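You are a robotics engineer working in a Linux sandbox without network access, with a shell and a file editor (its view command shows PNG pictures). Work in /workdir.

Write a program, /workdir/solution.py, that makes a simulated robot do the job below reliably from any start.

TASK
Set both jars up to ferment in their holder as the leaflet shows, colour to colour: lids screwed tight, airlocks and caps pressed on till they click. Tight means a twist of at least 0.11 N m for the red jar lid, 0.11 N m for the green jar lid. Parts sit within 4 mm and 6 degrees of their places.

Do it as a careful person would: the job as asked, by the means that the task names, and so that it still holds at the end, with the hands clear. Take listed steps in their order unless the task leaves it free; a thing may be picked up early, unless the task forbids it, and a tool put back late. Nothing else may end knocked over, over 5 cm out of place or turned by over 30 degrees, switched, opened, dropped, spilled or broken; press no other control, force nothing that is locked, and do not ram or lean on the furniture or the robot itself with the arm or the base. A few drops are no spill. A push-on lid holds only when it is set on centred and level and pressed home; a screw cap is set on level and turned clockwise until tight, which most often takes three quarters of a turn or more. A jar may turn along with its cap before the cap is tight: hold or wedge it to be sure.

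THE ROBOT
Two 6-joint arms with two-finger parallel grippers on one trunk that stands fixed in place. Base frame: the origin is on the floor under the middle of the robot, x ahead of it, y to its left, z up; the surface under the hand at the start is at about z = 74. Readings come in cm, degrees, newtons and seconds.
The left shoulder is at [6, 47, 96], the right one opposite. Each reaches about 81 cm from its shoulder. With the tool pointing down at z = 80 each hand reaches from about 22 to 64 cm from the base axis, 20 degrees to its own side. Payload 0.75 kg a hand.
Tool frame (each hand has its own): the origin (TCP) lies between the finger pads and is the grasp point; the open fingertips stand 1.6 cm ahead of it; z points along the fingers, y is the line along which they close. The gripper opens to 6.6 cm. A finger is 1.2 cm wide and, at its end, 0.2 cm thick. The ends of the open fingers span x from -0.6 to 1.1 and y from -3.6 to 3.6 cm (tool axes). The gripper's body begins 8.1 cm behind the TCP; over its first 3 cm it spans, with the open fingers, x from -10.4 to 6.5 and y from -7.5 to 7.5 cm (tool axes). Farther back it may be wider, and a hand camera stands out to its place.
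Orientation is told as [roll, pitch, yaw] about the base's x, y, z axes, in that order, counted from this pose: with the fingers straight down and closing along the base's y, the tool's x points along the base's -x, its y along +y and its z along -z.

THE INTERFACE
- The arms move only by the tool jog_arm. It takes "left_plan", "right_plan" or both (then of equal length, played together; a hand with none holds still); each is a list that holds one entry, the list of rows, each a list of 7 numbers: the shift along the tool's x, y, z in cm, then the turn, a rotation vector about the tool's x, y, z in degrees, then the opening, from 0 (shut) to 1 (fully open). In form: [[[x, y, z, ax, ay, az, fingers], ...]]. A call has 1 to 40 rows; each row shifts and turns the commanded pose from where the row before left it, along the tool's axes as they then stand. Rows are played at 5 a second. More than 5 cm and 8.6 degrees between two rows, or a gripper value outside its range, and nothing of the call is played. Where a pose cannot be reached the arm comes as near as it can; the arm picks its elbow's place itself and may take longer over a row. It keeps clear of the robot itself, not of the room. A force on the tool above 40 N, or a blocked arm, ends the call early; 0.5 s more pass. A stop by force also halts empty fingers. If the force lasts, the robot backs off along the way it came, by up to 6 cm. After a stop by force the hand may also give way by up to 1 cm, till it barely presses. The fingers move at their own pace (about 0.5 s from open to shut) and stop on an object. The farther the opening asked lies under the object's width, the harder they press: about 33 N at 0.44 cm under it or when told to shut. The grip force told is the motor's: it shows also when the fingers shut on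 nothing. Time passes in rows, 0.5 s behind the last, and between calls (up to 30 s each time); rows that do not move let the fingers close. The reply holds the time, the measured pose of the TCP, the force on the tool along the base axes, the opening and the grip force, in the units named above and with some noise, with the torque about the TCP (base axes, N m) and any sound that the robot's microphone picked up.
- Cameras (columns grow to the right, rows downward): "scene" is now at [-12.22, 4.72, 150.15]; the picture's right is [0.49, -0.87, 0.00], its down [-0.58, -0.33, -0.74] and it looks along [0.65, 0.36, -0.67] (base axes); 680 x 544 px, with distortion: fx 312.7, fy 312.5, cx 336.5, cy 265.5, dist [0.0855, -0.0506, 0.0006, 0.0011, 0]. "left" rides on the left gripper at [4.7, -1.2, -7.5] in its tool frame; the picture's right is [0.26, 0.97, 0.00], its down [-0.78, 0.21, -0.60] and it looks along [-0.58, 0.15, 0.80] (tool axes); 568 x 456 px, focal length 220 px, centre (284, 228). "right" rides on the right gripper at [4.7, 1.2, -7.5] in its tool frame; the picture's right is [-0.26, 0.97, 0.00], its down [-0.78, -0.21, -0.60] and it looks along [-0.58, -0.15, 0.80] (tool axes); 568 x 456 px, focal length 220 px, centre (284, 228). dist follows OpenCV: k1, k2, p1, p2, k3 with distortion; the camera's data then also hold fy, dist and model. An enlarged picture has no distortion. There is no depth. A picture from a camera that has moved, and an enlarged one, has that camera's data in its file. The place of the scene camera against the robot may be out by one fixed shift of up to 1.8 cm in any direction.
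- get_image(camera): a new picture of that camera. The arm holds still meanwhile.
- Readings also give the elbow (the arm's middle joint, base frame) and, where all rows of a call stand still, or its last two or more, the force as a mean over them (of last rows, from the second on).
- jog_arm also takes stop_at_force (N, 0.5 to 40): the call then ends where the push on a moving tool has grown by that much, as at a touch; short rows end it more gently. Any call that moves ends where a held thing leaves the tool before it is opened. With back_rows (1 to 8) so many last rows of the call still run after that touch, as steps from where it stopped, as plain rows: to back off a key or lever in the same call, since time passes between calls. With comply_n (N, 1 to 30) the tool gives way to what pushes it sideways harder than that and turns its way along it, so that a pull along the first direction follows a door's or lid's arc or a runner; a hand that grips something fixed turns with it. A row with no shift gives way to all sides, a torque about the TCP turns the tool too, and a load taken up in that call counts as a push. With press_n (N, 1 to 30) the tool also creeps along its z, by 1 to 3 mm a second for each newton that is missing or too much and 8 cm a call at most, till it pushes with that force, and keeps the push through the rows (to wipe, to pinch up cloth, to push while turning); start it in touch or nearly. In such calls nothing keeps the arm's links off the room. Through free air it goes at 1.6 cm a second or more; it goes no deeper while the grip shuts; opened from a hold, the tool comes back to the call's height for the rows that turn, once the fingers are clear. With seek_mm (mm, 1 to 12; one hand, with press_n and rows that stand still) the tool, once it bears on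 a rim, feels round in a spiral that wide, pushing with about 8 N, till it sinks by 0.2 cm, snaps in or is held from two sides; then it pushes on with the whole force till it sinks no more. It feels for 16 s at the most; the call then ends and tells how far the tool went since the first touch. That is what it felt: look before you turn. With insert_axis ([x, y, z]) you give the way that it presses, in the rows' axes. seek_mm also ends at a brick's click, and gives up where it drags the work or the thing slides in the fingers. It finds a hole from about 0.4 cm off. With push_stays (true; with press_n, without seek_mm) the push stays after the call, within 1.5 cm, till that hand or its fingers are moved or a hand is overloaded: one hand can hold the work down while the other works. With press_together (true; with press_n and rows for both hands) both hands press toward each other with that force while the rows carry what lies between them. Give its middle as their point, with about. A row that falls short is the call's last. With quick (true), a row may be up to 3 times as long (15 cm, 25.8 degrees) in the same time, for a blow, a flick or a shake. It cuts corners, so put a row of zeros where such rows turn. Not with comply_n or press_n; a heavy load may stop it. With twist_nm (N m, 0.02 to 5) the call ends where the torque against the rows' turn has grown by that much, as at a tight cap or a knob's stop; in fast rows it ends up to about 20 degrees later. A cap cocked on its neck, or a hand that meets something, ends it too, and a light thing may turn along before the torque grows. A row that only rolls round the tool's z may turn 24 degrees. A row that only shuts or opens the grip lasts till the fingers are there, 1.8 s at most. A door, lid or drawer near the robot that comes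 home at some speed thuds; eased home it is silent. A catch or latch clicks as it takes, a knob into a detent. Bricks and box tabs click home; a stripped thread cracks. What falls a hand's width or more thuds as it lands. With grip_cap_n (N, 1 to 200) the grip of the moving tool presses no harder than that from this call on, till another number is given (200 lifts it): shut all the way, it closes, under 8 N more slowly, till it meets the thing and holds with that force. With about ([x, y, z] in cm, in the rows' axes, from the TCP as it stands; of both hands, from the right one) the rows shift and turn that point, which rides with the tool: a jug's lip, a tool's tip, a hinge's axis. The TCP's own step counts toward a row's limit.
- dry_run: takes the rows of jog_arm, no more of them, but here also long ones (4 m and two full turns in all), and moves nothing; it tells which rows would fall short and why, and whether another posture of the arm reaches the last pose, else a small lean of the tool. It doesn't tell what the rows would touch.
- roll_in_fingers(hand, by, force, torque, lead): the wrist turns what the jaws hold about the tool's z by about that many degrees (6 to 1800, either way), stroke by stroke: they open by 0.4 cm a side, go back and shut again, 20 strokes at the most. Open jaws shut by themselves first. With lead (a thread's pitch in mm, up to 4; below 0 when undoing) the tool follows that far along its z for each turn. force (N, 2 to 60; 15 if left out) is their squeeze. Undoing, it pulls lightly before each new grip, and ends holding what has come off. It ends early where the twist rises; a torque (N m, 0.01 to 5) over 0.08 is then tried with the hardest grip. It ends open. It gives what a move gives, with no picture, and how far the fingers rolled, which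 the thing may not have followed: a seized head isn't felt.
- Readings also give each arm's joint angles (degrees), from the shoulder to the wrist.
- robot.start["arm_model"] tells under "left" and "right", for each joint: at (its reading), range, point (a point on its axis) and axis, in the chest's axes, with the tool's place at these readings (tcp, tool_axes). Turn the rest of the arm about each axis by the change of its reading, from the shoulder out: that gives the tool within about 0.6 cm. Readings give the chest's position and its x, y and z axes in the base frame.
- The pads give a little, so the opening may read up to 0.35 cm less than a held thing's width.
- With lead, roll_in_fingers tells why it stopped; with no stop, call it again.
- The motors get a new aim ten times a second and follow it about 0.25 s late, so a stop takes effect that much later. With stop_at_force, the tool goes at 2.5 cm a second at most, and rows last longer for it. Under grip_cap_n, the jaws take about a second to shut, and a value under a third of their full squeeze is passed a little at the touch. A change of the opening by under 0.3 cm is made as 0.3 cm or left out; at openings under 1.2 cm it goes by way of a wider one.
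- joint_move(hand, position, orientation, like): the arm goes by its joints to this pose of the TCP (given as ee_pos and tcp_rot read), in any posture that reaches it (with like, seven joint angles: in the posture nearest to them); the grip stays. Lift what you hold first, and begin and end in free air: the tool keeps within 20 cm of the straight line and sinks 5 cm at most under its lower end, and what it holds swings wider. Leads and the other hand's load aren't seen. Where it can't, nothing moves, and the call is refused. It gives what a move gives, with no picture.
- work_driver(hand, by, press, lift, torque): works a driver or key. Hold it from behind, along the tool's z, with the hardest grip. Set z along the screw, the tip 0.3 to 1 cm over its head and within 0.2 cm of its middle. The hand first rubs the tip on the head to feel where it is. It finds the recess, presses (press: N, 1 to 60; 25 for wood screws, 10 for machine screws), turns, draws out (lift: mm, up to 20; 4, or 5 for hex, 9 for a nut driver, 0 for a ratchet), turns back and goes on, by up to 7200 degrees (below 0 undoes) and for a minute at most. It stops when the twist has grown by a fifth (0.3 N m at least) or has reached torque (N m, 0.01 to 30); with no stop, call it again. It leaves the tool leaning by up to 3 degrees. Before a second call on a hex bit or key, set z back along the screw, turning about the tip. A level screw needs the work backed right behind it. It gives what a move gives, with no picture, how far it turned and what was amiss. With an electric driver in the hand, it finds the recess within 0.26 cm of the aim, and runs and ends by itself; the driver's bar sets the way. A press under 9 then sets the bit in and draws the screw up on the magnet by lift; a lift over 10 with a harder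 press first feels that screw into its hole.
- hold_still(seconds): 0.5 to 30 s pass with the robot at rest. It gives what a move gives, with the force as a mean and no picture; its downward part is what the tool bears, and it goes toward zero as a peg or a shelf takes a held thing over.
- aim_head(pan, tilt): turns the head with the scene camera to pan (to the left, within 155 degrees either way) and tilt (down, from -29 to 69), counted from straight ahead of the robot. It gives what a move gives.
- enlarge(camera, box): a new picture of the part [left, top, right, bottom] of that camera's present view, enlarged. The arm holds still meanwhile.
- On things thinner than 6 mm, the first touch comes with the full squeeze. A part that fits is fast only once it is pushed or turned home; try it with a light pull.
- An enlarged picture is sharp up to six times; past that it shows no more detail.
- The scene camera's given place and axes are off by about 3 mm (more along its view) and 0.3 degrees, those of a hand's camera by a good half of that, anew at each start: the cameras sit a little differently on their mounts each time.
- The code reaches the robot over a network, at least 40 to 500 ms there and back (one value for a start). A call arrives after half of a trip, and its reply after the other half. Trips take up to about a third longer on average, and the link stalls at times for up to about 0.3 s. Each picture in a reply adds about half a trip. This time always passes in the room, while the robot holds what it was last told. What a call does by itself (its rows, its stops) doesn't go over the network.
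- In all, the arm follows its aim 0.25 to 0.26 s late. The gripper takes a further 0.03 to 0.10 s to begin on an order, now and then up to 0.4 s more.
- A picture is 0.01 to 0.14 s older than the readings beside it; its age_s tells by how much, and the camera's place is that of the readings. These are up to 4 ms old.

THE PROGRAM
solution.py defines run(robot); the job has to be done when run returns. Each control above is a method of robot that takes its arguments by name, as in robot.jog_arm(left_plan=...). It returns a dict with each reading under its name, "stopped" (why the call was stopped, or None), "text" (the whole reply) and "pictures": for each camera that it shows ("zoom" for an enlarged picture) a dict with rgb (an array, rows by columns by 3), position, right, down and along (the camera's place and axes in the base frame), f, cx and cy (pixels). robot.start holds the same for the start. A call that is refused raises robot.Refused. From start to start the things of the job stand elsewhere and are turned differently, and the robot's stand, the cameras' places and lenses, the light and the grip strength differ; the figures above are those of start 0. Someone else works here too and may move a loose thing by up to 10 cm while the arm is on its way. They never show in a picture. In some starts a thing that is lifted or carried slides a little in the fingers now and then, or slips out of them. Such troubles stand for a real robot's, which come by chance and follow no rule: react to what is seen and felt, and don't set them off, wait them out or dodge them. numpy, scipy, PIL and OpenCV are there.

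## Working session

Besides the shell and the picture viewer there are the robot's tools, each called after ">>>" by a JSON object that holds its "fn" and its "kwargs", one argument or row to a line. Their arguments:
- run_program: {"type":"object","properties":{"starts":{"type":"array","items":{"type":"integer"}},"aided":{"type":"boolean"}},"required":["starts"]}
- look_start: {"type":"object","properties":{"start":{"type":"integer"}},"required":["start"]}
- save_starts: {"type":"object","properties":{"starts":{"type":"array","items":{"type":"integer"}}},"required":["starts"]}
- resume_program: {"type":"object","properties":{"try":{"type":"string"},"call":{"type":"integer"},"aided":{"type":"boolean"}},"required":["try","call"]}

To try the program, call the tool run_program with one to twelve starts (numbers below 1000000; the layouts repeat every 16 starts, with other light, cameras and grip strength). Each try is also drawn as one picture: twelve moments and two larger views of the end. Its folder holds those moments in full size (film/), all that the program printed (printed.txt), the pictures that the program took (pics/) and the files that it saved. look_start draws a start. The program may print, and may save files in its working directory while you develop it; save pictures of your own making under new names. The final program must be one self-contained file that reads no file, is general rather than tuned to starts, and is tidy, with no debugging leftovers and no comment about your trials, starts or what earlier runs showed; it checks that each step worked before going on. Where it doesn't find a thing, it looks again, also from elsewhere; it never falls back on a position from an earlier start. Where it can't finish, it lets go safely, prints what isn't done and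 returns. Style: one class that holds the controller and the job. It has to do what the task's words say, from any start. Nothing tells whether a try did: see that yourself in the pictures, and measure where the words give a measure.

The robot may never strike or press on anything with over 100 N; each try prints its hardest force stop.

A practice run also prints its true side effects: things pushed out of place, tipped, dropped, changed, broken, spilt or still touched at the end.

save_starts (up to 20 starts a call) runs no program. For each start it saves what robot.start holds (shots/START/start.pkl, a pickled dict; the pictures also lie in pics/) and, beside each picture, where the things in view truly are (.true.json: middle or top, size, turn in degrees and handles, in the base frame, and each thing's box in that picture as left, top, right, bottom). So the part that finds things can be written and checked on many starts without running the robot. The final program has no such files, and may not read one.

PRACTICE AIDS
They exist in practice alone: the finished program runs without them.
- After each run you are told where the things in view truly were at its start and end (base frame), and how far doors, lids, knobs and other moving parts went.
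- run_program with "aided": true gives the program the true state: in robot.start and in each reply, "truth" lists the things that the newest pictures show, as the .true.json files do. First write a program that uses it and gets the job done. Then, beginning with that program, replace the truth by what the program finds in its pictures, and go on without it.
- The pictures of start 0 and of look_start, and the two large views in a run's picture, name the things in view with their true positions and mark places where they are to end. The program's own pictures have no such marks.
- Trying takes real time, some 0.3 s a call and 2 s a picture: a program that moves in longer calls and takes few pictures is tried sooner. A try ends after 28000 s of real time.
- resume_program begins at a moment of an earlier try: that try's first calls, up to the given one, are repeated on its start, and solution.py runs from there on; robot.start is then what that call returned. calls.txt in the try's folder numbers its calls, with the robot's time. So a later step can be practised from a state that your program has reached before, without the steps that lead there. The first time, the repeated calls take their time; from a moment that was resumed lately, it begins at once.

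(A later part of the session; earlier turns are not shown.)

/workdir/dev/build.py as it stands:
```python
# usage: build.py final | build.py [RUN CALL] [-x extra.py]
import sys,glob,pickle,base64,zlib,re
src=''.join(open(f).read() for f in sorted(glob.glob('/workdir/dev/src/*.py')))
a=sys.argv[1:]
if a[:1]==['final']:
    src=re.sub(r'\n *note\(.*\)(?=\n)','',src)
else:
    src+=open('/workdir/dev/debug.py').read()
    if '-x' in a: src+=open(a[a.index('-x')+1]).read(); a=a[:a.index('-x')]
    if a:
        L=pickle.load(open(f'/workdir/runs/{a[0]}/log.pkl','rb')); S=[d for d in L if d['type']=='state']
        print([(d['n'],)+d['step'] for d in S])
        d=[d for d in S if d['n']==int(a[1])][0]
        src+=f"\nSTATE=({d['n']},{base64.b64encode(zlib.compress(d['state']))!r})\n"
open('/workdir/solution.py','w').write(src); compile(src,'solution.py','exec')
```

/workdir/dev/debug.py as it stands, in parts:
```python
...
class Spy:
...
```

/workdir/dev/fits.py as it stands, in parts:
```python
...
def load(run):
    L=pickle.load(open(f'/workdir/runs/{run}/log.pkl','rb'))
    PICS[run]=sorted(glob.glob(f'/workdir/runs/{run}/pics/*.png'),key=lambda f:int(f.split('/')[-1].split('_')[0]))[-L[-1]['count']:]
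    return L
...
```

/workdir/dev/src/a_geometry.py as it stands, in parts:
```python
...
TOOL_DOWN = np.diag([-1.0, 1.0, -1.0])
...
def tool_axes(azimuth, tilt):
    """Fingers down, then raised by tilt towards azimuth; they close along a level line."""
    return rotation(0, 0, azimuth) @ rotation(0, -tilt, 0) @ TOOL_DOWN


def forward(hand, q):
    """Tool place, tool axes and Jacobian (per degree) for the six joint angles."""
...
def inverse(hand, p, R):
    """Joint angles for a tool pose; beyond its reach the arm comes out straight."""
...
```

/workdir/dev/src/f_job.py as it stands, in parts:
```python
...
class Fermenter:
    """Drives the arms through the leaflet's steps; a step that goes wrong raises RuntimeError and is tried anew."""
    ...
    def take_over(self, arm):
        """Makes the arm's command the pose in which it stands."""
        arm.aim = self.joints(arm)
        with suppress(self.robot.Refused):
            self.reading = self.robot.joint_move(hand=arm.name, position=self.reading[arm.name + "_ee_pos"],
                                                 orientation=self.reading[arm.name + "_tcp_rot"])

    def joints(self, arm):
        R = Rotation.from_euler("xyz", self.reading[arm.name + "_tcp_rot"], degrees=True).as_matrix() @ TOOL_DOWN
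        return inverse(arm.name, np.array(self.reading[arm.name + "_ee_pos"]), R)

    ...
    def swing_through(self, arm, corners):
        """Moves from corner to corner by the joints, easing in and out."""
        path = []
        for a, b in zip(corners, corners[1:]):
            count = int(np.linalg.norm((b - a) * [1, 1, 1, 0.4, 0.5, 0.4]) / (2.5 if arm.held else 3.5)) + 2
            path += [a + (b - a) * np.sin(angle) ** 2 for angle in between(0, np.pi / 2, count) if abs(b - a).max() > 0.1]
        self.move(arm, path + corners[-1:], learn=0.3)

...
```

View /workdir/runs/027_start0/film.png

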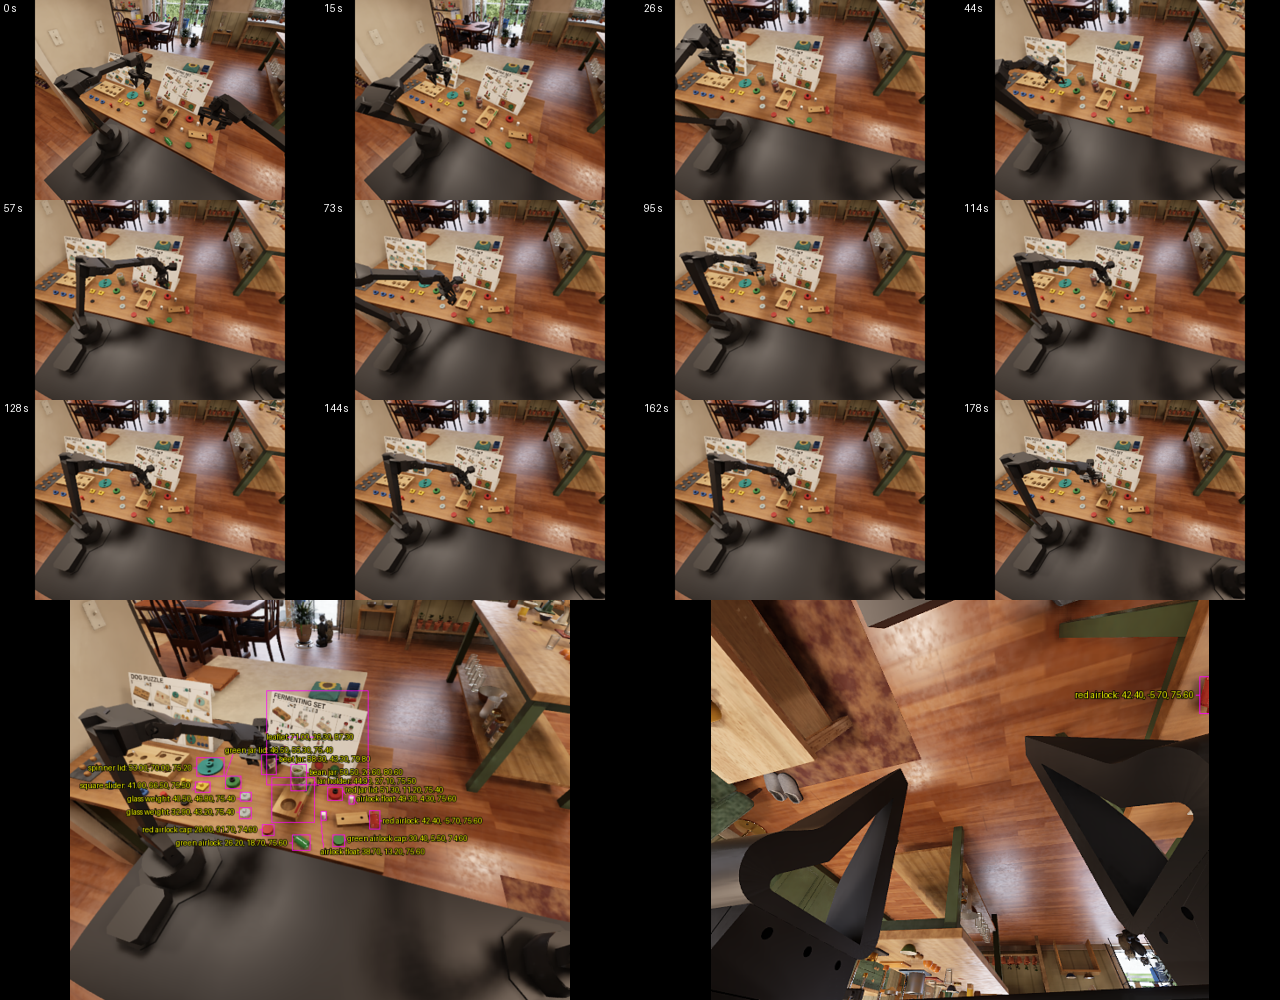

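```bash
cd /workdir && python3 - <<'E'
import pickle,numpy as np
L=pickle.load(open('runs/027_start0/log.pkl','rb'))
last=None
for d in L:
    if d['type']=='call' and d['reply'].get('truth'):
        T=d['reply']['truth']
        if last is None: print(type(T), T[0] if isinstance(T,list) else list(T)[:3])
        for t in (T if isinstance(T,list) else sum(T.values(),[])):
            if 'beet' in t.get('name',''):
                v=t.get('middle') or t.get('top')
                if v!=last: print(d['n'],d['name'],d['reply'].get('time_s'),v,d['reply'].get('left_ee_pos'))
                last=v
for d in L:
    if d['type']=='call' and d['n'] in (73,75,76,77): print(d['n'],d['name'],d['reply'].get('time_s'),d['reply'].get('left_ee_pos'))
E
```

```text
<class 'list'> {'name': 'jar holder', 'centre': [44.5, 27.3, 75.5], 'size': [21.0, 10.0, 3.0], 'yaw': -4.0, 'tilt': 0, 'foot_top_z': [74.0, 77.0]}
<class 'list'> {'name': 'jar holder', 'centre': [44.5, 27.3, 75.5], 'size': [21.0, 10.0, 3.0], 'yaw': -4.0, 'tilt': 0, 'foot_top_z': [74.0, 77.0]}
<class 'list'> {'name': 'jar holder', 'centre': [44.5, 27.3, 75.5], 'size': [21.0, 10.0, 3.0], 'yaw': -4.0, 'tilt': 0, 'foot_top_z': [74.0, 77.0]}
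<class 'list'> {'name': 'jar holder', 'centre': [44.5, 27.3, 75.5], 'size': [21.0, 10.0, 3.0], 'yaw': -4.0, 'tilt': 0, 'foot_top_z': [74.0, 77.0]}
<class 'list'> {'name': 'jar holder', 'centre': [44.5, 27.3, 75.5], 'size': [21.0, 10.0, 3.0], 'yaw': -4.0, 'tilt': 0, 'foot_top_z': [74.0, 77.0]}
<class 'list'> {'name': 'jar holder', 'centre': [44.5, 27.3, 75.5], 'size': [21.0, 10.0, 3.0], 'yaw': -4.0, 'tilt': 0, 'foot_top_z': [74.0, 77.0]}
<class 'list'> {'name': 'jar holder', 'centre': [44.5, 27.3, 75.5], 'size': [21.0, 10.0, 3.0], 'yaw': -4.0, 'tilt': 0, 'foot_top_z': [74.0, 77.0]}
<class 'list'> {'name': 'jar holder', 'centre': [44.5, 27.3, 75.5], 'size': [21.0, 10.0, 3.0], 'yaw': -4.0, 'tilt': 0, 'foot_top_z': [74.0, 77.0]}
<class 'list'> {'name': 'jar holder', 'centre': [44.5, 27.3, 75.5], 'size': [21.0, 10.0, 3.0], 'yaw': -4.0, 'tilt': 0, 'foot_top_z': [74.0, 77.0]}
<class 'list'> {'name': 'jar holder', 'centre': [44.5, 27.3, 75.5], 'size': [21.0, 10.0, 3.0], 'yaw': -4.0, 'tilt': 0, 'foot_top_z': [74.0, 77.0]}
<class 'list'> {'name': 'jar holder', 'centre': [44.5, 27.3, 75.5], 'size': [21.0, 10.0, 3.0], 'yaw': -4.0, 'tilt': 0, 'foot_top_z': [74.0, 77.0]}
<class 'list'> {'name': 'jar holder', 'centre': [44.5, 27.3, 75.5], 'size': [21.0, 10.0, 3.0], 'yaw': -4.0, 'tilt': 0, 'foot_top_z': [74.0, 77.0]}
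<class 'list'> {'name': 'jar holder', 'centre': [44.5, 27.3, 75.5], 'size': [21.0, 10.0, 3.0], 'yaw': -4.0, 'tilt': 0, 'foot_top_z': [74.0, 77.0]}
<class 'list'> {'name': 'jar holder', 'centre': [44.5, 27.3, 75.5], 'size': [21.0, 10.0, 3.0], 'yaw': -4.0, 'tilt': 0, 'foot_top_z': [74.0, 77.0]}
<class 'list'> {'name': 'jar holder', 'centre': [44.5, 27.3, 75.5], 'size': [21.0, 10.0, 3.0], 'yaw': -4.0, 'tilt': 0, 'foot_top_z': [74.0, 77.0]}
<class 'list'> {'name': 'jar holder', 'centre': [44.5, 27.3, 75.5], 'size': [21.0, 10.0, 3.0], 'yaw': -4.0, 'tilt': 0, 'foot_top_z': [74.0, 77.0]}
<class 'list'> {'name': 'jar holder', 'centre': [44.5, 27.3, 75.5], 'size': [21.0, 10.0, 3.0], 'yaw': -4.0, 'tilt': 0, 'foot_top_z': [74.0, 77.0]}
<class 'list'> {'name': 'jar holder', 'centre': [44.5, 27.3, 75.5], 'size': [21.0, 10.0, 3.0], 'yaw': -4.0, 'tilt': 0, 'foot_top_z': [74.0, 77.0]}
<class 'list'> {'name': 'jar holder', 'centre': [44.5, 27.3, 75.5], 'size': [21.0, 10.0, 3.0], 'yaw': -4.0, 'tilt': 0, 'foot_top_z': [74.0, 77.0]}
<class 'list'> {'name': 'jar holder', 'centre': [44.5, 27.3, 75.5], 'size': [21.0, 10.0, 3.0], 'yaw': -4.0, 'tilt': 0, 'foot_top_z': [74.0, 77.0]}
<class 'list'> {'name': 'jar holder', 'centre': [44.5, 27.3, 75.5], 'size': [21.0, 10.0, 3.0], 'yaw': -4.0, 'tilt': 0, 'foot_top_z': [74.0, 77.0]}
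<class 'list'> {'name': 'jar holder', 'centre': [44.5, 27.3, 75.5], 'size': [21.0, 10.0, 3.0], 'yaw': -4.0, 'tilt': 0, 'foot_top_z': [74.0, 77.0]}
<class 'list'> {'name': 'jar holder', 'centre': [44.5, 27.3, 75.5], 'size': [21.0, 10.0, 3.0], 'yaw': -4.0, 'tilt': 0, 'foot_top_z': [74.0, 77.0]}
<class 'list'> {'name': 'jar holder', 'centre': [44.5, 27.3, 75.5], 'size': [21.0, 10.0, 3.0], 'yaw': -4.0, 'tilt': 0, 'foot_top_z': [74.0, 77.0]}
<class 'list'> {'name': 'jar holder', 'centre': [44.5, 27.3, 75.5], 'size': [21.0, 10.0, 3.0], 'yaw': -4.0, 'tilt': 0, 'foot_top_z': [74.0, 77.0]}
<class 'list'> {'name': 'jar holder', 'centre': [44.5, 27.3, 75.5], 'size': [21.0, 10.0, 3.0], 'yaw': -4.0, 'tilt': 0, 'foot_top_z': [74.0, 77.0]}
<class 'list'> {'name': 'jar holder', 'centre': [44.5, 27.3, 75.5], 'size': [21.0, 10.0, 3.0], 'yaw': -4.0, 'tilt': 0, 'foot_top_z': [74.0, 77.0]}
<class 'list'> {'name': 'jar holder', 'centre': [44.5, 27.3, 75.5], 'size': [21.0, 10.0, 3.0], 'yaw': -4.0, 'tilt': 0, 'foot_top_z': [74.0, 77.0]}
<class 'list'> {'name': 'jar holder', 'centre': [44.5, 27.3, 75.5], 'size': [21.0, 10.0, 3.0], 'yaw': -4.0, 'tilt': 0, 'foot_top_z': [74.0, 77.0]}
<class 'list'> {'name': 'jar holder', 'centre': [44.5, 27.3, 75.5], 'size': [21.0, 10.0, 3.0], 'yaw': -4.0, 'tilt': 0, 'foot_top_z': [74.0, 77.0]}
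<class 'list'> {'name': 'jar holder', 'centre': [44.5, 27.3, 75.5], 'size': [21.0, 10.0, 3.0], 'yaw': -4.0, 'tilt': 0, 'foot_top_z': [74.0, 77.0]}
<class 'list'> {'name': 'jar holder', 'centre': [44.5, 27.3, 75.5], 'size': [21.0, 10.0, 3.0], 'yaw': -4.0, 'tilt': 0, 'foot_top_z': [74.0, 77.0]}
<class 'list'> {'name': 'jar holder', 'centre': [44.5, 27.3, 75.5], 'size': [21.0, 10.0, 3.0], 'yaw': -4.0, 'tilt': 0, 'foot_top_z': [74.0, 77.0]}
<class 'list'> {'name': 'jar holder', 'centre': [44.5, 27.3, 75.5], 'size': [21.0, 10.0, 3.0], 'yaw': -4.0, 'tilt': 0, 'foot_top_z': [74.0, 77.0]}
<class 'list'> {'name': 'jar holder', 'centre': [44.5, 27.3, 75.5], 'size': [21.0, 10.0, 3.0], 'yaw': -4.0, 'tilt': 0, 'foot_top_z': [74.0, 77.0]}
<class 'list'> {'name': 'jar holder', 'centre': [44.5, 27.3, 75.5], 'size': [21.0, 10.0, 3.0], 'yaw': -4.0, 'tilt': 0, 'foot_top_z': [74.0, 77.0]}
<class 'list'> {'name': 'jar holder', 'centre': [44.5, 27.3, 75.5], 'size': [21.0, 10.0, 3.0], 'yaw': -4.0, 'tilt': 0, 'foot_top_z': [74.0, 77.0]}
<class 'list'> {'name': 'jar holder', 'centre': [44.5, 27.3, 75.5], 'size': [21.0, 10.0, 3.0], 'yaw': -4.0, 'tilt': 0, 'foot_top_z': [74.0, 77.0]}
<class 'list'> {'name': 'jar holder', 'centre': [44.5, 27.3, 75.5], 'size': [21.0, 10.0, 3.0], 'yaw': -4.0, 'tilt': 0, 'foot_top_z': [74.0, 77.0]}
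<class 'list'> {'name': 'jar holder', 'centre': [44.5, 27.3, 75.5], 'size': [21.0, 10.0, 3.0], 'yaw': -4.0, 'tilt': 0, 'foot_top_z': [74.0, 77.0]}
<class 'list'> {'name': 'jar holder', 'centre': [44.5, 27.3, 75.5], 'size': [21.0, 10.0, 3.0], 'yaw': -4.0, 'tilt': 0, 'foot_top_z': [74.0, 77.0]}
<class 'list'> {'name': 'jar holder', 'centre': [44.5, 27.3, 75.5], 'size': [21.0, 10.0, 3.0], 'yaw': -4.0, 'tilt': 0, 'foot_top_z': [74.0, 77.0]}
<class 'list'> {'name': 'jar holder', 'centre': [44.5, 27.3, 75.5], 'size': [21.0, 10.0, 3.0], 'yaw': -4.0, 'tilt': 0, 'foot_top_z': [74.0, 77.0]}
<class 'list'> {'name': 'jar holder', 'centre': [44.5, 27.3, 75.5], 'size': [21.0, 10.0, 3.0], 'yaw': -4.0, 'tilt': 0, 'foot_top_z': [74.0, 77.0]}
<class 'list'> {'name': 'jar holder', 'centre': [44.5, 27.3, 75.5], 'size': [21.0, 10.0, 3.0], 'yaw': -4.0, 'tilt': 0, 'foot_top_z': [74.0, 77.0]}
<class 'list'> {'name': 'jar holder', 'centre': [44.5, 27.3, 75.5], 'size': [21.0, 10.0, 3.0], 'yaw': -4.0, 'tilt': 0, 'foot_top_z': [74.0, 77.0]}
<class 'list'> {'name': 'jar holder', 'centre': [44.5, 27.3, 75.5], 'size': [21.0, 10.0, 3.0], 'yaw': -4.0, 'tilt': 0, 'foot_top_z': [74.0, 77.0]}
<class 'list'> {'name': 'jar holder', 'centre': [44.5, 27.3, 75.5], 'size': [21.0, 10.0, 3.0], 'yaw': -4.0, 'tilt': 0, 'foot_top_z': [74.0, 77.0]}
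<class 'list'> {'name': 'jar holder', 'centre': [44.5, 27.3, 75.5], 'size': [21.0, 10.0, 3.0], 'yaw': -4.0, 'tilt': 0, 'foot_top_z': [74.0, 77.0]}
<class 'list'> {'name': 'jar holder', 'centre': [44.5, 27.3, 75.5], 'size': [21.0, 10.0, 3.0], 'yaw': -4.0, 'tilt': 0, 'foot_top_z': [74.0, 77.0]}
<class 'list'> {'name': 'jar holder', 'centre': [44.5, 27.3, 75.5], 'size': [21.0, 10.0, 3.0], 'yaw': -4.0, 'tilt': 0, 'foot_top_z': [74.0, 77.0]}
<class 'list'> {'name': 'jar holder', 'centre': [44.5, 27.3, 75.5], 'size': [21.0, 10.0, 3.0], 'yaw': -4.0, 'tilt': 0, 'foot_top_z': [74.0, 77.0]}
<class 'list'> {'name': 'jar holder', 'centre': [44.5, 27.3, 75.5], 'size': [21.0, 10.0, 3.0], 'yaw': -4.0, 'tilt': 0, 'foot_top_z': [74.0, 77.0]}
<class 'list'> {'name': 'jar holder', 'centre': [44.5, 27.3, 75.5], 'size': [21.0, 10.0, 3.0], 'yaw': -4.0, 'tilt': 0, 'foot_top_z': [74.0, 77.0]}
<class 'list'> {'name': 'jar holder', 'centre': [44.5, 27.3, 75.5], 'size': [21.0, 10.0, 3.0], 'yaw': -4.0, 'tilt': 0, 'foot_top_z': [74.0, 77.0]}
<class 'list'> {'name': 'jar holder', 'centre': [44.5, 27.3, 75.5], 'size': [21.0, 10.0, 3.0], 'yaw': -4.0, 'tilt': 0, 'foot_top_z': [74.0, 77.0]}
<class 'list'> {'name': 'jar holder', 'centre': [44.5, 27.3, 75.5], 'size': [21.0, 10.0, 3.0], 'yaw': -4.0, 'tilt': 0, 'foot_top_z': [74.0, 77.0]}
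<class 'list'> {'name': 'jar holder', 'centre': [44.5, 27.3, 75.5], 'size': [21.0, 10.0, 3.0], 'yaw': -4.0, 'tilt': 0, 'foot_top_z': [74.0, 77.0]}
<class 'list'> {'name': 'jar holder', 'centre': [44.5, 27.3, 75.5], 'size': [21.0, 10.0, 3.0], 'yaw': -4.0, 'tilt': 0, 'foot_top_z': [74.0, 77.0]}
<class 'list'> {'name': 'jar holder', 'centre': [44.6, 27.2, 75.5], 'size': [21.0, 10.0, 3.0], 'yaw': -4.0, 'tilt': 0, 'foot_top_z': [74.0, 77.0]}
<class 'list'> {'name': 'jar holder', 'centre': [44.6, 27.2, 75.5], 'size': [21.0, 10.0, 3.0], 'yaw': -4.0, 'tilt': 0, 'foot_top_z': [74.0, 77.0]}
<class 'list'> {'name': 'jar holder', 'centre': [44.7, 27.2, 75.5], 'size': [21.0, 10.0, 3.0], 'yaw': -4.0, 'tilt': 0, 'foot_top_z': [74.0, 77.0]}
<class 'list'> {'name': 'jar holder', 'centre': [44.7, 27.2, 75.5], 'size': [21.0, 10.0, 3.0], 'yaw': -4.0, 'tilt': 0, 'foot_top_z': [74.0, 77.0]}
<class 'list'> {'name': 'jar holder', 'centre': [44.7, 27.2, 75.5], 'size': [21.0, 10.0, 3.0], 'yaw': -4.0, 'tilt': 0, 'foot_top_z': [74.0, 77.0]}
<class 'list'> {'name': 'jar holder', 'centre': [44.7, 27.2, 75.5], 'size': [21.0, 10.0, 3.0], 'yaw': -4.0, 'tilt': 0, 'foot_top_z': [74.0, 77.0]}
<class 'list'> {'name': 'jar holder', 'centre': [44.7, 27.2, 75.5], 'size': [21.0, 10.0, 3.0], 'yaw': -4.0, 'tilt': 0, 'foot_top_z': [74.0, 77.0]}
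<class 'list'> {'name': 'jar holder', 'centre': [44.7, 27.1, 75.5], 'size': [21.0, 10.0, 3.0], 'yaw': -4.0, 'tilt': 0, 'foot_top_z': [74.0, 77.0]}
<class 'list'> {'name': 'jar holder', 'centre': [44.8, 27.1, 75.5], 'size': [21.0, 10.0, 3.0], 'yaw': -4.0, 'tilt': 0, 'foot_top_z': [74.0, 77.0]}
<class 'list'> {'name': 'jar holder', 'centre': [44.9, 27.1, 75.5], 'size': [21.0, 10.0, 3.0], 'yaw': -4.0, 'tilt': 0, 'foot_top_z': [74.0, 77.0]}
<class 'list'> {'name': 'jar holder', 'centre': [44.9, 27.1, 75.5], 'size': [21.0, 10.0, 3.0], 'yaw': -4.0, 'tilt': 0, 'foot_top_z': [74.0, 77.0]}
<class 'list'> {'name': 'jar holder', 'centre': [44.9, 27.1, 75.5], 'size': [21.0, 10.0, 3.0], 'yaw': -4.0, 'tilt': 0, 'foot_top_z': [74.0, 77.0]}
<class 'list'> {'name': 'jar holder', 'centre': [44.9, 27.1, 75.5], 'size': [21.0, 10.0, 3.0], 'yaw': -4.0, 'tilt': 0, 'foot_top_z': [74.0, 77.0]}
<class 'list'> {'name': 'jar holder', 'centre': [44.9, 27.1, 75.5], 'size': [21.0, 10.0, 3.0], 'yaw': -4.0, 'tilt': 0, 'foot_top_z': [74.0, 77.0]}
<class 'list'> {'name': 'jar holder', 'centre': [44.9, 27.1, 75.5], 'size': [21.0, 10.0, 3.0], 'yaw': -4.0, 'tilt': 0, 'foot_top_z': [74.0, 77.0]}
<class 'list'> {'name': 'jar holder', 'centre': [44.9, 27.1, 75.5], 'size': [21.0, 10.0, 3.0], 'yaw': -4.0, 'tilt': 0, 'foot_top_z': [74.0, 77.0]}
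<class 'list'> {'name': 'jar holder', 'centre': [44.9, 27.1, 75.5], 'size': [21.0, 10.0, 3.0], 'yaw': -4.0, 'tilt': 0, 'foot_top_z': [74.0, 77.0]}
<class 'list'> {'name': 'jar holder', 'centre': [44.9, 27.1, 75.5], 'size': [21.0, 10.0, 3.0], 'yaw': -4.0, 'tilt': 0, 'foot_top_z': [74.0, 77.0]}
73 jog_arm 169.1 [48.03, 29.1, 90.68]
75 jog_arm 172.0 [47.99, 29.14, 90.69]
76 jog_arm 177.2 [48.27, 37.73, 88.75]
77 enlarge None None
```

```bash
cd /workdir && python3 - <<'E'
import pickle,numpy as np
L=pickle.load(open('runs/027_start0/log.pkl','rb'))
last={}
for d in L:
    if d['type']=='call' and d['reply'].get('truth'):
        for t in d['reply']['truth']:
            if 'jar' in t['name'] and 'lid' not in t['name'] and 'holder' not in t['name'] and 'bean' not in t['name']:
                v=t['centre']
                if v!=last.get(t['name']): print(d['n'],d['name'],d['reply'].get('time_s'),t['name'],v,d['reply'].get('left_ee_pos'))
                last[t['name']]=v
E
```

```text
1 joint_move 1.0 beet jar [51.8, 39.1, 79.7] [36.68, 44.39, 104.67]
32 jog_arm 95.5 beet jar [58.3, 43.3, 79.8] [52.97, 52.88, 88.91]
```

```bash
cd /workdir && python3 - <<'E'
import pickle,numpy as np
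L=pickle.load(open('runs/027_start0/log.pkl','rb'))
for d in L:
    if d['type']=='call' and 27<=d['n']<=33:
        r=d['reply']; print(d['n'],d['name'],r.get('time_s'),r.get('left_ee_pos'),r.get('left_tcp_rot'),r.get('left_ft_force'),d['odd'],[(t['name'],t['centre']) for t in r.get('truth',[]) if t['name'] in('beet jar','bean jar')], len(d['args'].get('left_plan',[[]])[0]))
E
cat runs/027_start0/calls.txt | sed -n 28,34p | cut -c1-150
```

```text
27 jog_arm 79.5 [51.85, 39.05, 92.29] [-0.1, -4.9, -9.7] [-5.3, 0.7, -0.3] [] [('beet jar', [51.8, 39.1, 79.7]), ('bean jar', [56.4, 54.3, 79.7])] 22
28 enlarge None None None None ['1.00 times; it has an f, cx and cy of its own'] [('beet jar', [51.8, 39.1, 79.7]), ('bean jar', [56.4, 54.3, 79.7])] 0
29 jog_arm 85.7 [38.67, 2.32, 92.47] [0.0, -9.7, -3.7] [-4.3, 6.1, -1.1] [] [('beet jar', [51.8, 39.1, 79.7]), ('bean jar', [56.4, 54.3, 79.7])] 22
30 enlarge None None None None ['1.00 times; it has an f, cx and cy of its own'] [('beet jar', [51.8, 39.1, 79.7]), ('bean jar', [56.4, 54.3, 79.7])] 0
31 jog_arm 88.7 [38.67, 2.28, 92.49] [0.0, -9.7, -3.7] [-1.9, 5.6, -0.1] [] [('beet jar', [51.8, 39.1, 79.7]), ('bean jar', [56.4, 54.3, 79.7])] 1
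32 jog_arm 95.5 [52.97, 52.88, 88.91] [0.1, -25.6, 21.9] [5.6, 0.7, -1.1] [] [('beet jar', [58.3, 43.3, 79.8]), ('bean jar', [56.4, 54.3, 79.7])] 29
33 enlarge None None None None ['1.95 times; it has an f, cx and cy of its own'] [('beet jar', [58.3, 43.3, 79.8]), ('bean jar', [56.4, 54.3, 79.7])] 0
28 79.9 s enlarge
29 85.7 s jog_arm
30 86.2 s enlarge
31 88.7 s jog_arm
32 95.5 s jog_arm
33 95.9 s enlarge
34 99.0 s jog_arm
```

```bash
cd /workdir && cat > dev/x2.py <<'E'

def run(robot):
    global SPY
    SPY = Spy(robot)
    job = Fermenter(SPY); arm = job.left
    job.take_over(arm)
    q0 = inverse('left', np.array([46., 40, 100]), tool_axes(-10, 25))
    job.swing_through(arm, [job.joints(arm), q0])
    def show(tag, r):
        print(tag, r['left_ee_pos'], r['left_tcp_rot'], r['left_joint angles'], r['time_s'])
    def series(tag, row, n):
        out = []
        for k in range(n):
            r = SPY.jog_arm(left_plan=[[row + [1]]]); out.append(r['left_joint angles'])
        out = np.array(out); print(tag, row); 
        for j in (0, 1, 3, 4, 5, 6):
            if np.ptp(out[:, j]) > .11: print('   j', j + 1, out[:, j])
        job.reading = r
    show('start', job.reading)
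    series('A+', [0, 0, 0, 0, 0, .1], 20)
    series('A-', [0, 0, 0, 0, 0, -.1], 20)
    series('B+', [0, 0, .03, 0, 0, .1], 20)
    series('B-', [0, 0, .03, 0, 0, -.1], 20)
    series('C+', [0, 0, 0, 0, 0, .3], 10)
    series('D+', [20 * np.radians(.1), 0, 0, 0, .1, 0], 20)
    series('D-', [-20 * np.radians(.1), 0, 0, 0, -.1, 0], 20)
    for j in (5, 4, 1, 2, 0):
        for s in (1, -1):
            out = []
            for k in range(14):
                q0[j] += s * .1 * (2 if j == 1 else 1)
                p, R, _ = forward('left', q0)
                r = SPY.joint_move(hand='left', position=p.tolist(), orientation=Rotation.from_matrix(R @ TOOL_DOWN).as_euler('xyz', degrees=True).tolist())
                job.reading = r; out.append(job.joints(arm) - q0)
            out = np.array(out); print('JM', j, s, r['time_s'])
            for i in range(6):
                if np.ptp(out[:, i]) > .11 or i == j: print('   lag', i, out[:, i])
E
python3 dev/build.py -x dev/x2.py
```

```text
(no output)
```

>>> {"fn": "run_program", "kwargs": {
  "starts": [0]
}}

```text
start 0: the program ran to its end; ended at 325 s after 272 calls; force stops 0; side effects: none; picture: runs/028_start0/film.png
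truly, at the start (base frame, cm): jar holder middle [44.5, 27.3, 75.5], turned -4.0 degrees; beet jar middle [51.8, 39.1, 79.7], turned -13.0 degrees; glass weight middle [32.9, 43.2, 75.4], turned 143.0 degrees; airlock float middle [38.7, 13.2, 75.6], turned 77.0 degrees; bean jar middle [56.4, 54.3, 79.7], turned 40.0 degrees; glass weight middle [40.5, 46.8, 75.4], turned 112.0 degrees; airlock float middle [49.3, 4.3, 75.6], turned -167.0 degrees; red jar lid middle [51.3, 11.2, 75.4], turned -27.0 degrees; red airlock middle [42.4, -5.7, 75.6], turned -78.0 degrees; red airlock cap middle [28.0, 31.7, 74.6], turned 139.0 degrees; green jar lid middle [46.5, 55.3, 75.4], turned 165.0 degrees; green airlock middle [26.2, 18.7, 75.6], turned 67.0 degrees; green airlock cap middle [30.4, 5.5, 74.6], turned 119.0 degrees; drying block middle [40.1, 2.3, 75.0], turned -71.0 degrees; square slider middle [41.0, 66.5, 75.5], turned -96.0 degrees; hub nut middle [31.5, 68.0, 74.8], turned 0.0 degrees
truly, at the end (base frame, cm): jar holder middle [44.5, 27.3, 75.5], turned -4.0 degrees; beet jar middle [51.8, 39.1, 79.7], turned -13.0 degrees; glass weight middle [32.9, 43.2, 75.4], turned 143.0 degrees; airlock float middle [38.7, 13.2, 75.6], turned 77.0 degrees; bean jar middle [56.4, 54.3, 79.7], turned 40.0 degrees; glass weight middle [40.5, 46.8, 75.4], turned 112.0 degrees; airlock float middle [49.3, 4.3, 75.6], turned -167.0 degrees; red jar lid middle [51.3, 11.2, 75.4], turned -27.0 degrees; red airlock middle [42.4, -5.7, 75.6], turned -78.0 degrees; red airlock cap middle [28.0, 31.7, 74.6], turned 139.0 degrees; green jar lid middle [46.5, 55.3, 75.4], turned 165.0 degrees; green airlock middle [26.2, 18.7, 75.6], turned 67.0 degrees; green airlock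 cap middle [30.4, 5.5, 74.6], turned 119.0 degrees; drying block middle [40.1, 2.3, 75.0], turned -71.0 degrees; leaflet middle [71.0, 26.3, 87.3], turned -98.0 degrees; square slider middle [41.0, 66.5, 75.5], turned -96.0 degrees
.66 1.81 1.81 1.77 1.69 1.76 1.73]
   lag 2 [0.42 0.41 0.36 0.36 0.44 0.39 0.38 0.3  0.33 0.33 0.32 0.3  0.29 0.25]
   lag 3 [-0.13 -0.12 -0.13 -0.13 -0.13 -0.2  -0.27  0.04  0.11 -0.11 -0.11 -0.27 -0.19 -0.35]
   lag 4 [0.01 0.12 0.04 0.04 0.01 0.16 0.18 0.24 0.17 0.16 0.21 0.21 0.25 0.32]
   lag 5 [ 0.31  0.3   0.31  0.31  0.32  0.25  0.42 -0.12 -0.29  0.25  0.26  0.42  0.23  0.37]
JM 2 1 275.4
   lag 0 [-0.08 -0.1  -0.11  0.    0.04 -0.    0.01 -0.01 -0.02  0.02 -0.01  0.01  0.   -0.04]
   lag 1 [1.68 1.61 1.6  1.56 1.57 1.48 1.5  1.51 1.42 1.43 1.39 1.4  1.35 1.39]
   lag 2 [ 0.22  0.22  0.16  0.31  0.14  0.12  0.01  0.04  0.29  0.19  0.14  0.01 -0.02  0.03]
   lag 3 [-0.36 -0.43 -0.43 -0.03  0.08  0.07  0.07  0.06  0.    0.09  0.02  0.03  0.03  0.01]
   lag 4 [ 0.21  0.07  0.05 -0.07  0.18  0.1   0.19  0.14 -0.01  0.08  0.07  0.1   0.07  0.08]
   lag 5 [ 0.4   0.56  0.56 -0.17 -0.46 -0.41 -0.42 -0.4  -0.27  0.02  0.18  0.15  0.16  0.22]
JM 2 -1 291.9
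   lag 1 [1.38 1.32 1.31 1.32 1.29 1.25 1.26 1.29 1.25 1.23 1.18 1.16 1.24 1.17]
   lag 2 [0.22 0.39 0.46 0.52 0.5  0.36 0.39 0.47 0.58 0.58 0.67 0.74 0.72 0.7 ]
   lag 3 [ 0.01  0.01  0.01  0.02  0.01  0.02 -0.11  0.03  0.03  0.04 -0.11 -0.12 -0.11 -0.11]
   lag 4 [ 0.11 -0.01  0.03  0.16  0.21  0.38  0.44  0.34  0.27  0.39  0.05  0.    0.04 -0.08]
   lag 5 [0.21 0.21 0.21 0.18 0.21 0.18 0.27 0.16 0.15 0.13 0.27 0.28 0.26 0.25]
JM 0 1 308.4
   lag 0 [-0.11 -0.14 -0.16 -0.24 -0.03 -0.04 -0.14 -0.11 -0.17 -0.26 -0.22 -0.24 -0.33 -0.28]
   lag 1 [1.18 1.12 1.16 1.16 1.15 1.06 1.08 1.09 1.09 1.08 1.09 1.05 1.01 1.03]
   lag 2 [0.59 0.6  0.54 0.5  0.44 0.5  0.42 0.44 0.35 0.34 0.35 0.43 0.37 0.39]
   lag 3 [-0.11 -0.02 -0.11 -0.1   0.11  0.05  0.05  0.02 -0.3  -0.3  -0.36 -0.29 -0.34 -0.36]
   lag 4 [ 0.03  0.08 -0.    0.04  0.11  0.14  0.2   0.17  0.27  0.18  0.16  0.03  0.12  0.08]
   lag 5 [ 0.27  0.05  0.04  0.01 -0.51 -0.36 -0.37 -0.28  0.26  0.25  0.16  0.22  0.34  0.4 ]
JM 0 -1 325.2
   lag 0 [-0.16  0.    0.1   0.16  0.24  0.12  0.23  0.14  0.16  0.32  0.15  0.23  0.25  0.11]
   lag 1 [1.04 1.03 1.02 1.03 1.02 0.96 0.96 1.02 0.96 0.96 0.91 0.91 0.91 0.92]
   lag 2 [0.36 0.34 0.32 0.25 0.23 0.33 0.31 0.26 0.35 0.35 0.39 0.37 0.37 0.33]
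   lag 3 [-0.35 -0.19 -0.19  0.   -0.01 -0.05  0.01 -0.01  0.16  0.33  0.18  0.17  0.26 -0.18]
   lag 4 [0.1  0.12 0.16 0.22 0.24 0.21 0.23 0.22 0.09 0.09 0.1  0.12 0.12 0.14]
   lag 5 [ 0.38  0.21  0.21 -0.24 -0.22  0.1  -0.03  0.24 -0.16 -0.33  0.02  0.05  0.06  0.2 ]
```

```bash
cd /workdir && head -48 runs/028_start0/printed.txt | cut -c1-170
```

```text
start [45.89, 39.98, 99.76] [-0.1, -24.6, -10.1] [9.9, -4.8, 0.0, 111.2, 0.2, 49.1, -0.3] 4.2
A+ [0, 0, 0, 0, 0, 0.1]
   j 2 [-4.8 -4.7 -4.7 -4.7 -4.7 -4.7 -4.7 -4.7 -4.7 -4.7 -4.6 -4.6 -4.6 -4.6 -4.6 -4.6 -4.6 -4.6 -4.6 -4.6]
   j 4 [111.2 111.2 111.3 111.3 111.3 111.4 111.4 111.4 111.4 111.4 111.4 111.4 111.4 111.4 111.4 111.4 111.4 111.4 111.4 111.4]
   j 5 [0.2 0.2 0.4 0.5 0.5 0.5 0.5 0.  0.  0.  0.2 0.2 0.2 0.2 0.2 0.5 0.5 0.3 0.3 0.3]
   j 6 [49.1 49.  49.  49.  49.  49.  49.  49.  48.9 48.9 48.9 48.9 48.9 48.9 48.9 48.9 48.9 48.8 48.8 48.8]
   j 7 [-0.3 -0.3 -0.9 -1.  -1.  -1.  -1.  -1.  -1.  -1.  -1.5 -1.4 -1.4 -1.4 -1.4 -2.2 -2.2 -2.2 -2.2 -2.2]
A- [0, 0, 0, 0, 0, -0.1]
   j 2 [-4.6 -4.5 -4.5 -4.5 -4.5 -4.5 -4.5 -4.5 -4.5 -4.5 -4.5 -4.5 -4.5 -4.5 -4.5 -4.5 -4.5 -4.5 -4.4 -4.4]
   j 5 [0.3 0.3 0.3 0.3 0.3 0.1 0.1 0.1 0.1 0.1 0.1 0.2 0.2 0.2 0.2 0.2 0.1 0.  0.  0.1]
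   j 6 [48.8 48.9 48.9 48.9 48.9 48.9 48.9 48.9 48.9 48.9 48.9 48.9 48.9 48.9 48.9 48.9 49.  49.  49.  49. ]
   j 7 [-2.2 -2.2 -2.2 -2.2 -2.2 -1.6 -1.6 -1.6 -1.6 -1.6 -1.6 -1.3 -1.3 -1.3 -1.3 -1.3 -0.7 -0.6 -0.6 -0.2]
B+ [0, 0, 0.03, 0, 0, 0.1]
   j 1 [10.2 10.2 10.2 10.2 10.1 10.1 10.1 10.1 10.1 10.1 10.1 10.  10.   9.9  9.9  9.9 10.  10.  10.  10. ]
   j 2 [-4.4 -4.4 -4.4 -4.4 -4.4 -4.4 -4.4 -4.4 -4.4 -4.4 -4.3 -4.3 -4.3 -4.2 -4.2 -4.2 -4.1 -4.1 -4.1 -4.1]
   j 4 [111.4 111.4 111.5 111.5 111.5 111.4 111.4 111.4 111.4 111.4 111.4 111.5 111.5 111.5 111.5 111.5 111.5 111.5 111.5 111.6]
   j 5 [-0.2 -0.2 -0.2  0.   0.   0.1  0.1  0.1  0.1  0.1  0.1  0.4  0.4  0.4  0.4  0.4  0.   0.   0.2  0.2]
   j 6 [48.9 48.9 48.9 48.8 48.9 48.9 48.9 48.6 48.6 48.6 48.6 48.5 48.5 48.5 48.5 48.4 48.2 48.2 48.1 48. ]
   j 7 [ 0.1  0.1  0.1 -0.6 -0.6 -0.6 -0.7 -1.  -1.  -1.  -1.  -1.8 -1.9 -1.8 -1.8 -1.8 -1.9 -1.9 -2.4 -2.3]
B- [0, 0, 0.03, 0, 0, -0.1]
   j 2 [-4.1 -4.  -4.  -3.8 -3.8 -3.8 -3.7 -3.6 -3.6 -3.5 -3.5 -3.5 -3.5 -3.5 -3.5 -3.4 -3.4 -3.4 -3.3 -3.3]
   j 4 [111.6 111.6 111.7 111.7 111.7 111.6 111.7 111.7 111.7 111.7 111.7 111.7 111.7 111.7 111.8 111.8 111.8 111.8 111.8 111.8]
   j 5 [ 0.2  0.2  0.2  0.2  0.   0.   0.   0.   0.  -0.2 -0.2 -0.2 -0.2  0.2  0.2  0.1  0.1  0.1  0.1 -0.1]
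   j 6 [47.9 47.9 47.9 47.8 47.8 47.7 47.7 47.7 47.7 47.7 47.7 47.6 47.6 47.2 47.2 47.2 47.2 47.1 47.1 47.1]
   j 7 [-2.3 -2.2 -2.2 -2.2 -1.6 -1.5 -1.5 -1.5 -1.5 -0.9 -0.9 -0.9 -0.9 -1.2 -1.2 -0.7 -0.7 -0.7 -0.6  0.1]
C+ [0, 0, 0, 0, 0, 0.3]
   j 5 [ 0.1  0.1  0.4 -0.1  0.1  0.1  0.1  0.1  0.1  0. ]
   j 6 [47.1 47.1 47.1 47.1 47.  47.  46.7 46.8 46.8 47. ]
   j 7 [-0.5 -0.5 -1.2 -1.2 -1.7 -1.8 -2.3 -2.6 -2.6 -2.8]
D+ [np.float64(0.03490658503988659), 0, 0, 0, 0.1, 0]
   j 2 [-3.1 -3.1 -3.1 -3.1 -3.1 -3.1 -3.1 -3.  -3.  -3.  -3.  -3.  -3.  -3.  -3.  -3.  -3.  -3.  -2.9 -2.9]
   j 4 [111.8 111.8 111.8 111.8 111.9 111.9 111.9 111.8 111.8 111.8 111.8 111.8 111.8 111.8 111.8 111.8 111.8 111.8 111.7 111.8]
   j 5 [ 0.   0.   0.   0.   0.   0.   0.   0.   0.   0.   0.   0.   0.   0.  -0.3  0.   0.   0.   0.   0. ]
   j 6 [47.  47.  47.  47.  47.  47.  47.8 47.9 47.9 47.9 47.9 47.9 47.9 47.9 48.2 48.5 48.6 48.6 48.6 48.6]
   j 7 [-2.9 -2.9 -2.9 -3.  -3.  -3.  -3.  -3.  -3.  -3.  -3.  -3.  -3.  -3.  -2.9 -3.  -3.1 -3.1 -3.1 -3.1]
D- [np.float64(-0.03490658503988659), 0, 0, 0, -0.1, 0]
   j 5 [ 0.   0.   0.   0.   0.  -0.2 -0.3 -0.3 -0.2 -0.2 -0.2 -0.2 -0.2 -0.2 -0.2 -0.1 -0.1 -0.1 -0.1 -0.1]
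   j 6 [48.6 48.6 48.6 48.6 48.6 48.6 48.6 48.3 48.2 48.2 48.2 48.2 47.8 47.8 47.8 47.8 47.4 47.4 47.4 47.3]
   j 7 [-3.1 -3.1 -3.1 -3.1 -3.1 -2.9 -2.9 -2.8 -2.8 -2.8 -2.8 -2.8 -2.8 -2.8 -2.8 -2.8 -2.8 -2.8 -2.8 -2.8]
JM 5 1 175.7
   lag 0 [-0.21 -0.13 -0.13 -0.15 -0.13 -0.13 -0.14 -0.06 -0.08 -0.08 -0.09 -0.07 -0.13 -0.13]
   lag 1 [1.88 1.7  1.7  1.73 1.67 1.67 1.62 1.62 1.56 1.52 1.5  1.5  1.45 1.45]
   lag 2 [0.53 0.57 0.51 0.37 0.39 0.35 0.37 0.33 0.36 0.4  0.37 0.36 0.44 0.42]
   lag 3 [-0.23 -0.15 -0.15 -0.18 -0.17 -0.22 -0.25 -0.08 -0.09 -0.09 -0.12 -0.11 -0.19 -0.19]
   lag 4 [0.09 0.03 0.09 0.2  0.14 0.18 0.11 0.15 0.18 0.09 0.12 0.14 0.01 0.03]
   lag 5 [-0.03 -0.07 -0.18  0.04 -0.09 -0.06  0.14 -0.15 -0.21 -0.32 -0.11 -0.23 -0.13 -0.23]
JM 5 -1 192.5
   lag 1 [1.42 1.42 1.4  1.39 1.34 1.34 1.33 1.32 1.3  1.29 1.29 1.25 1.24 1.18]
```

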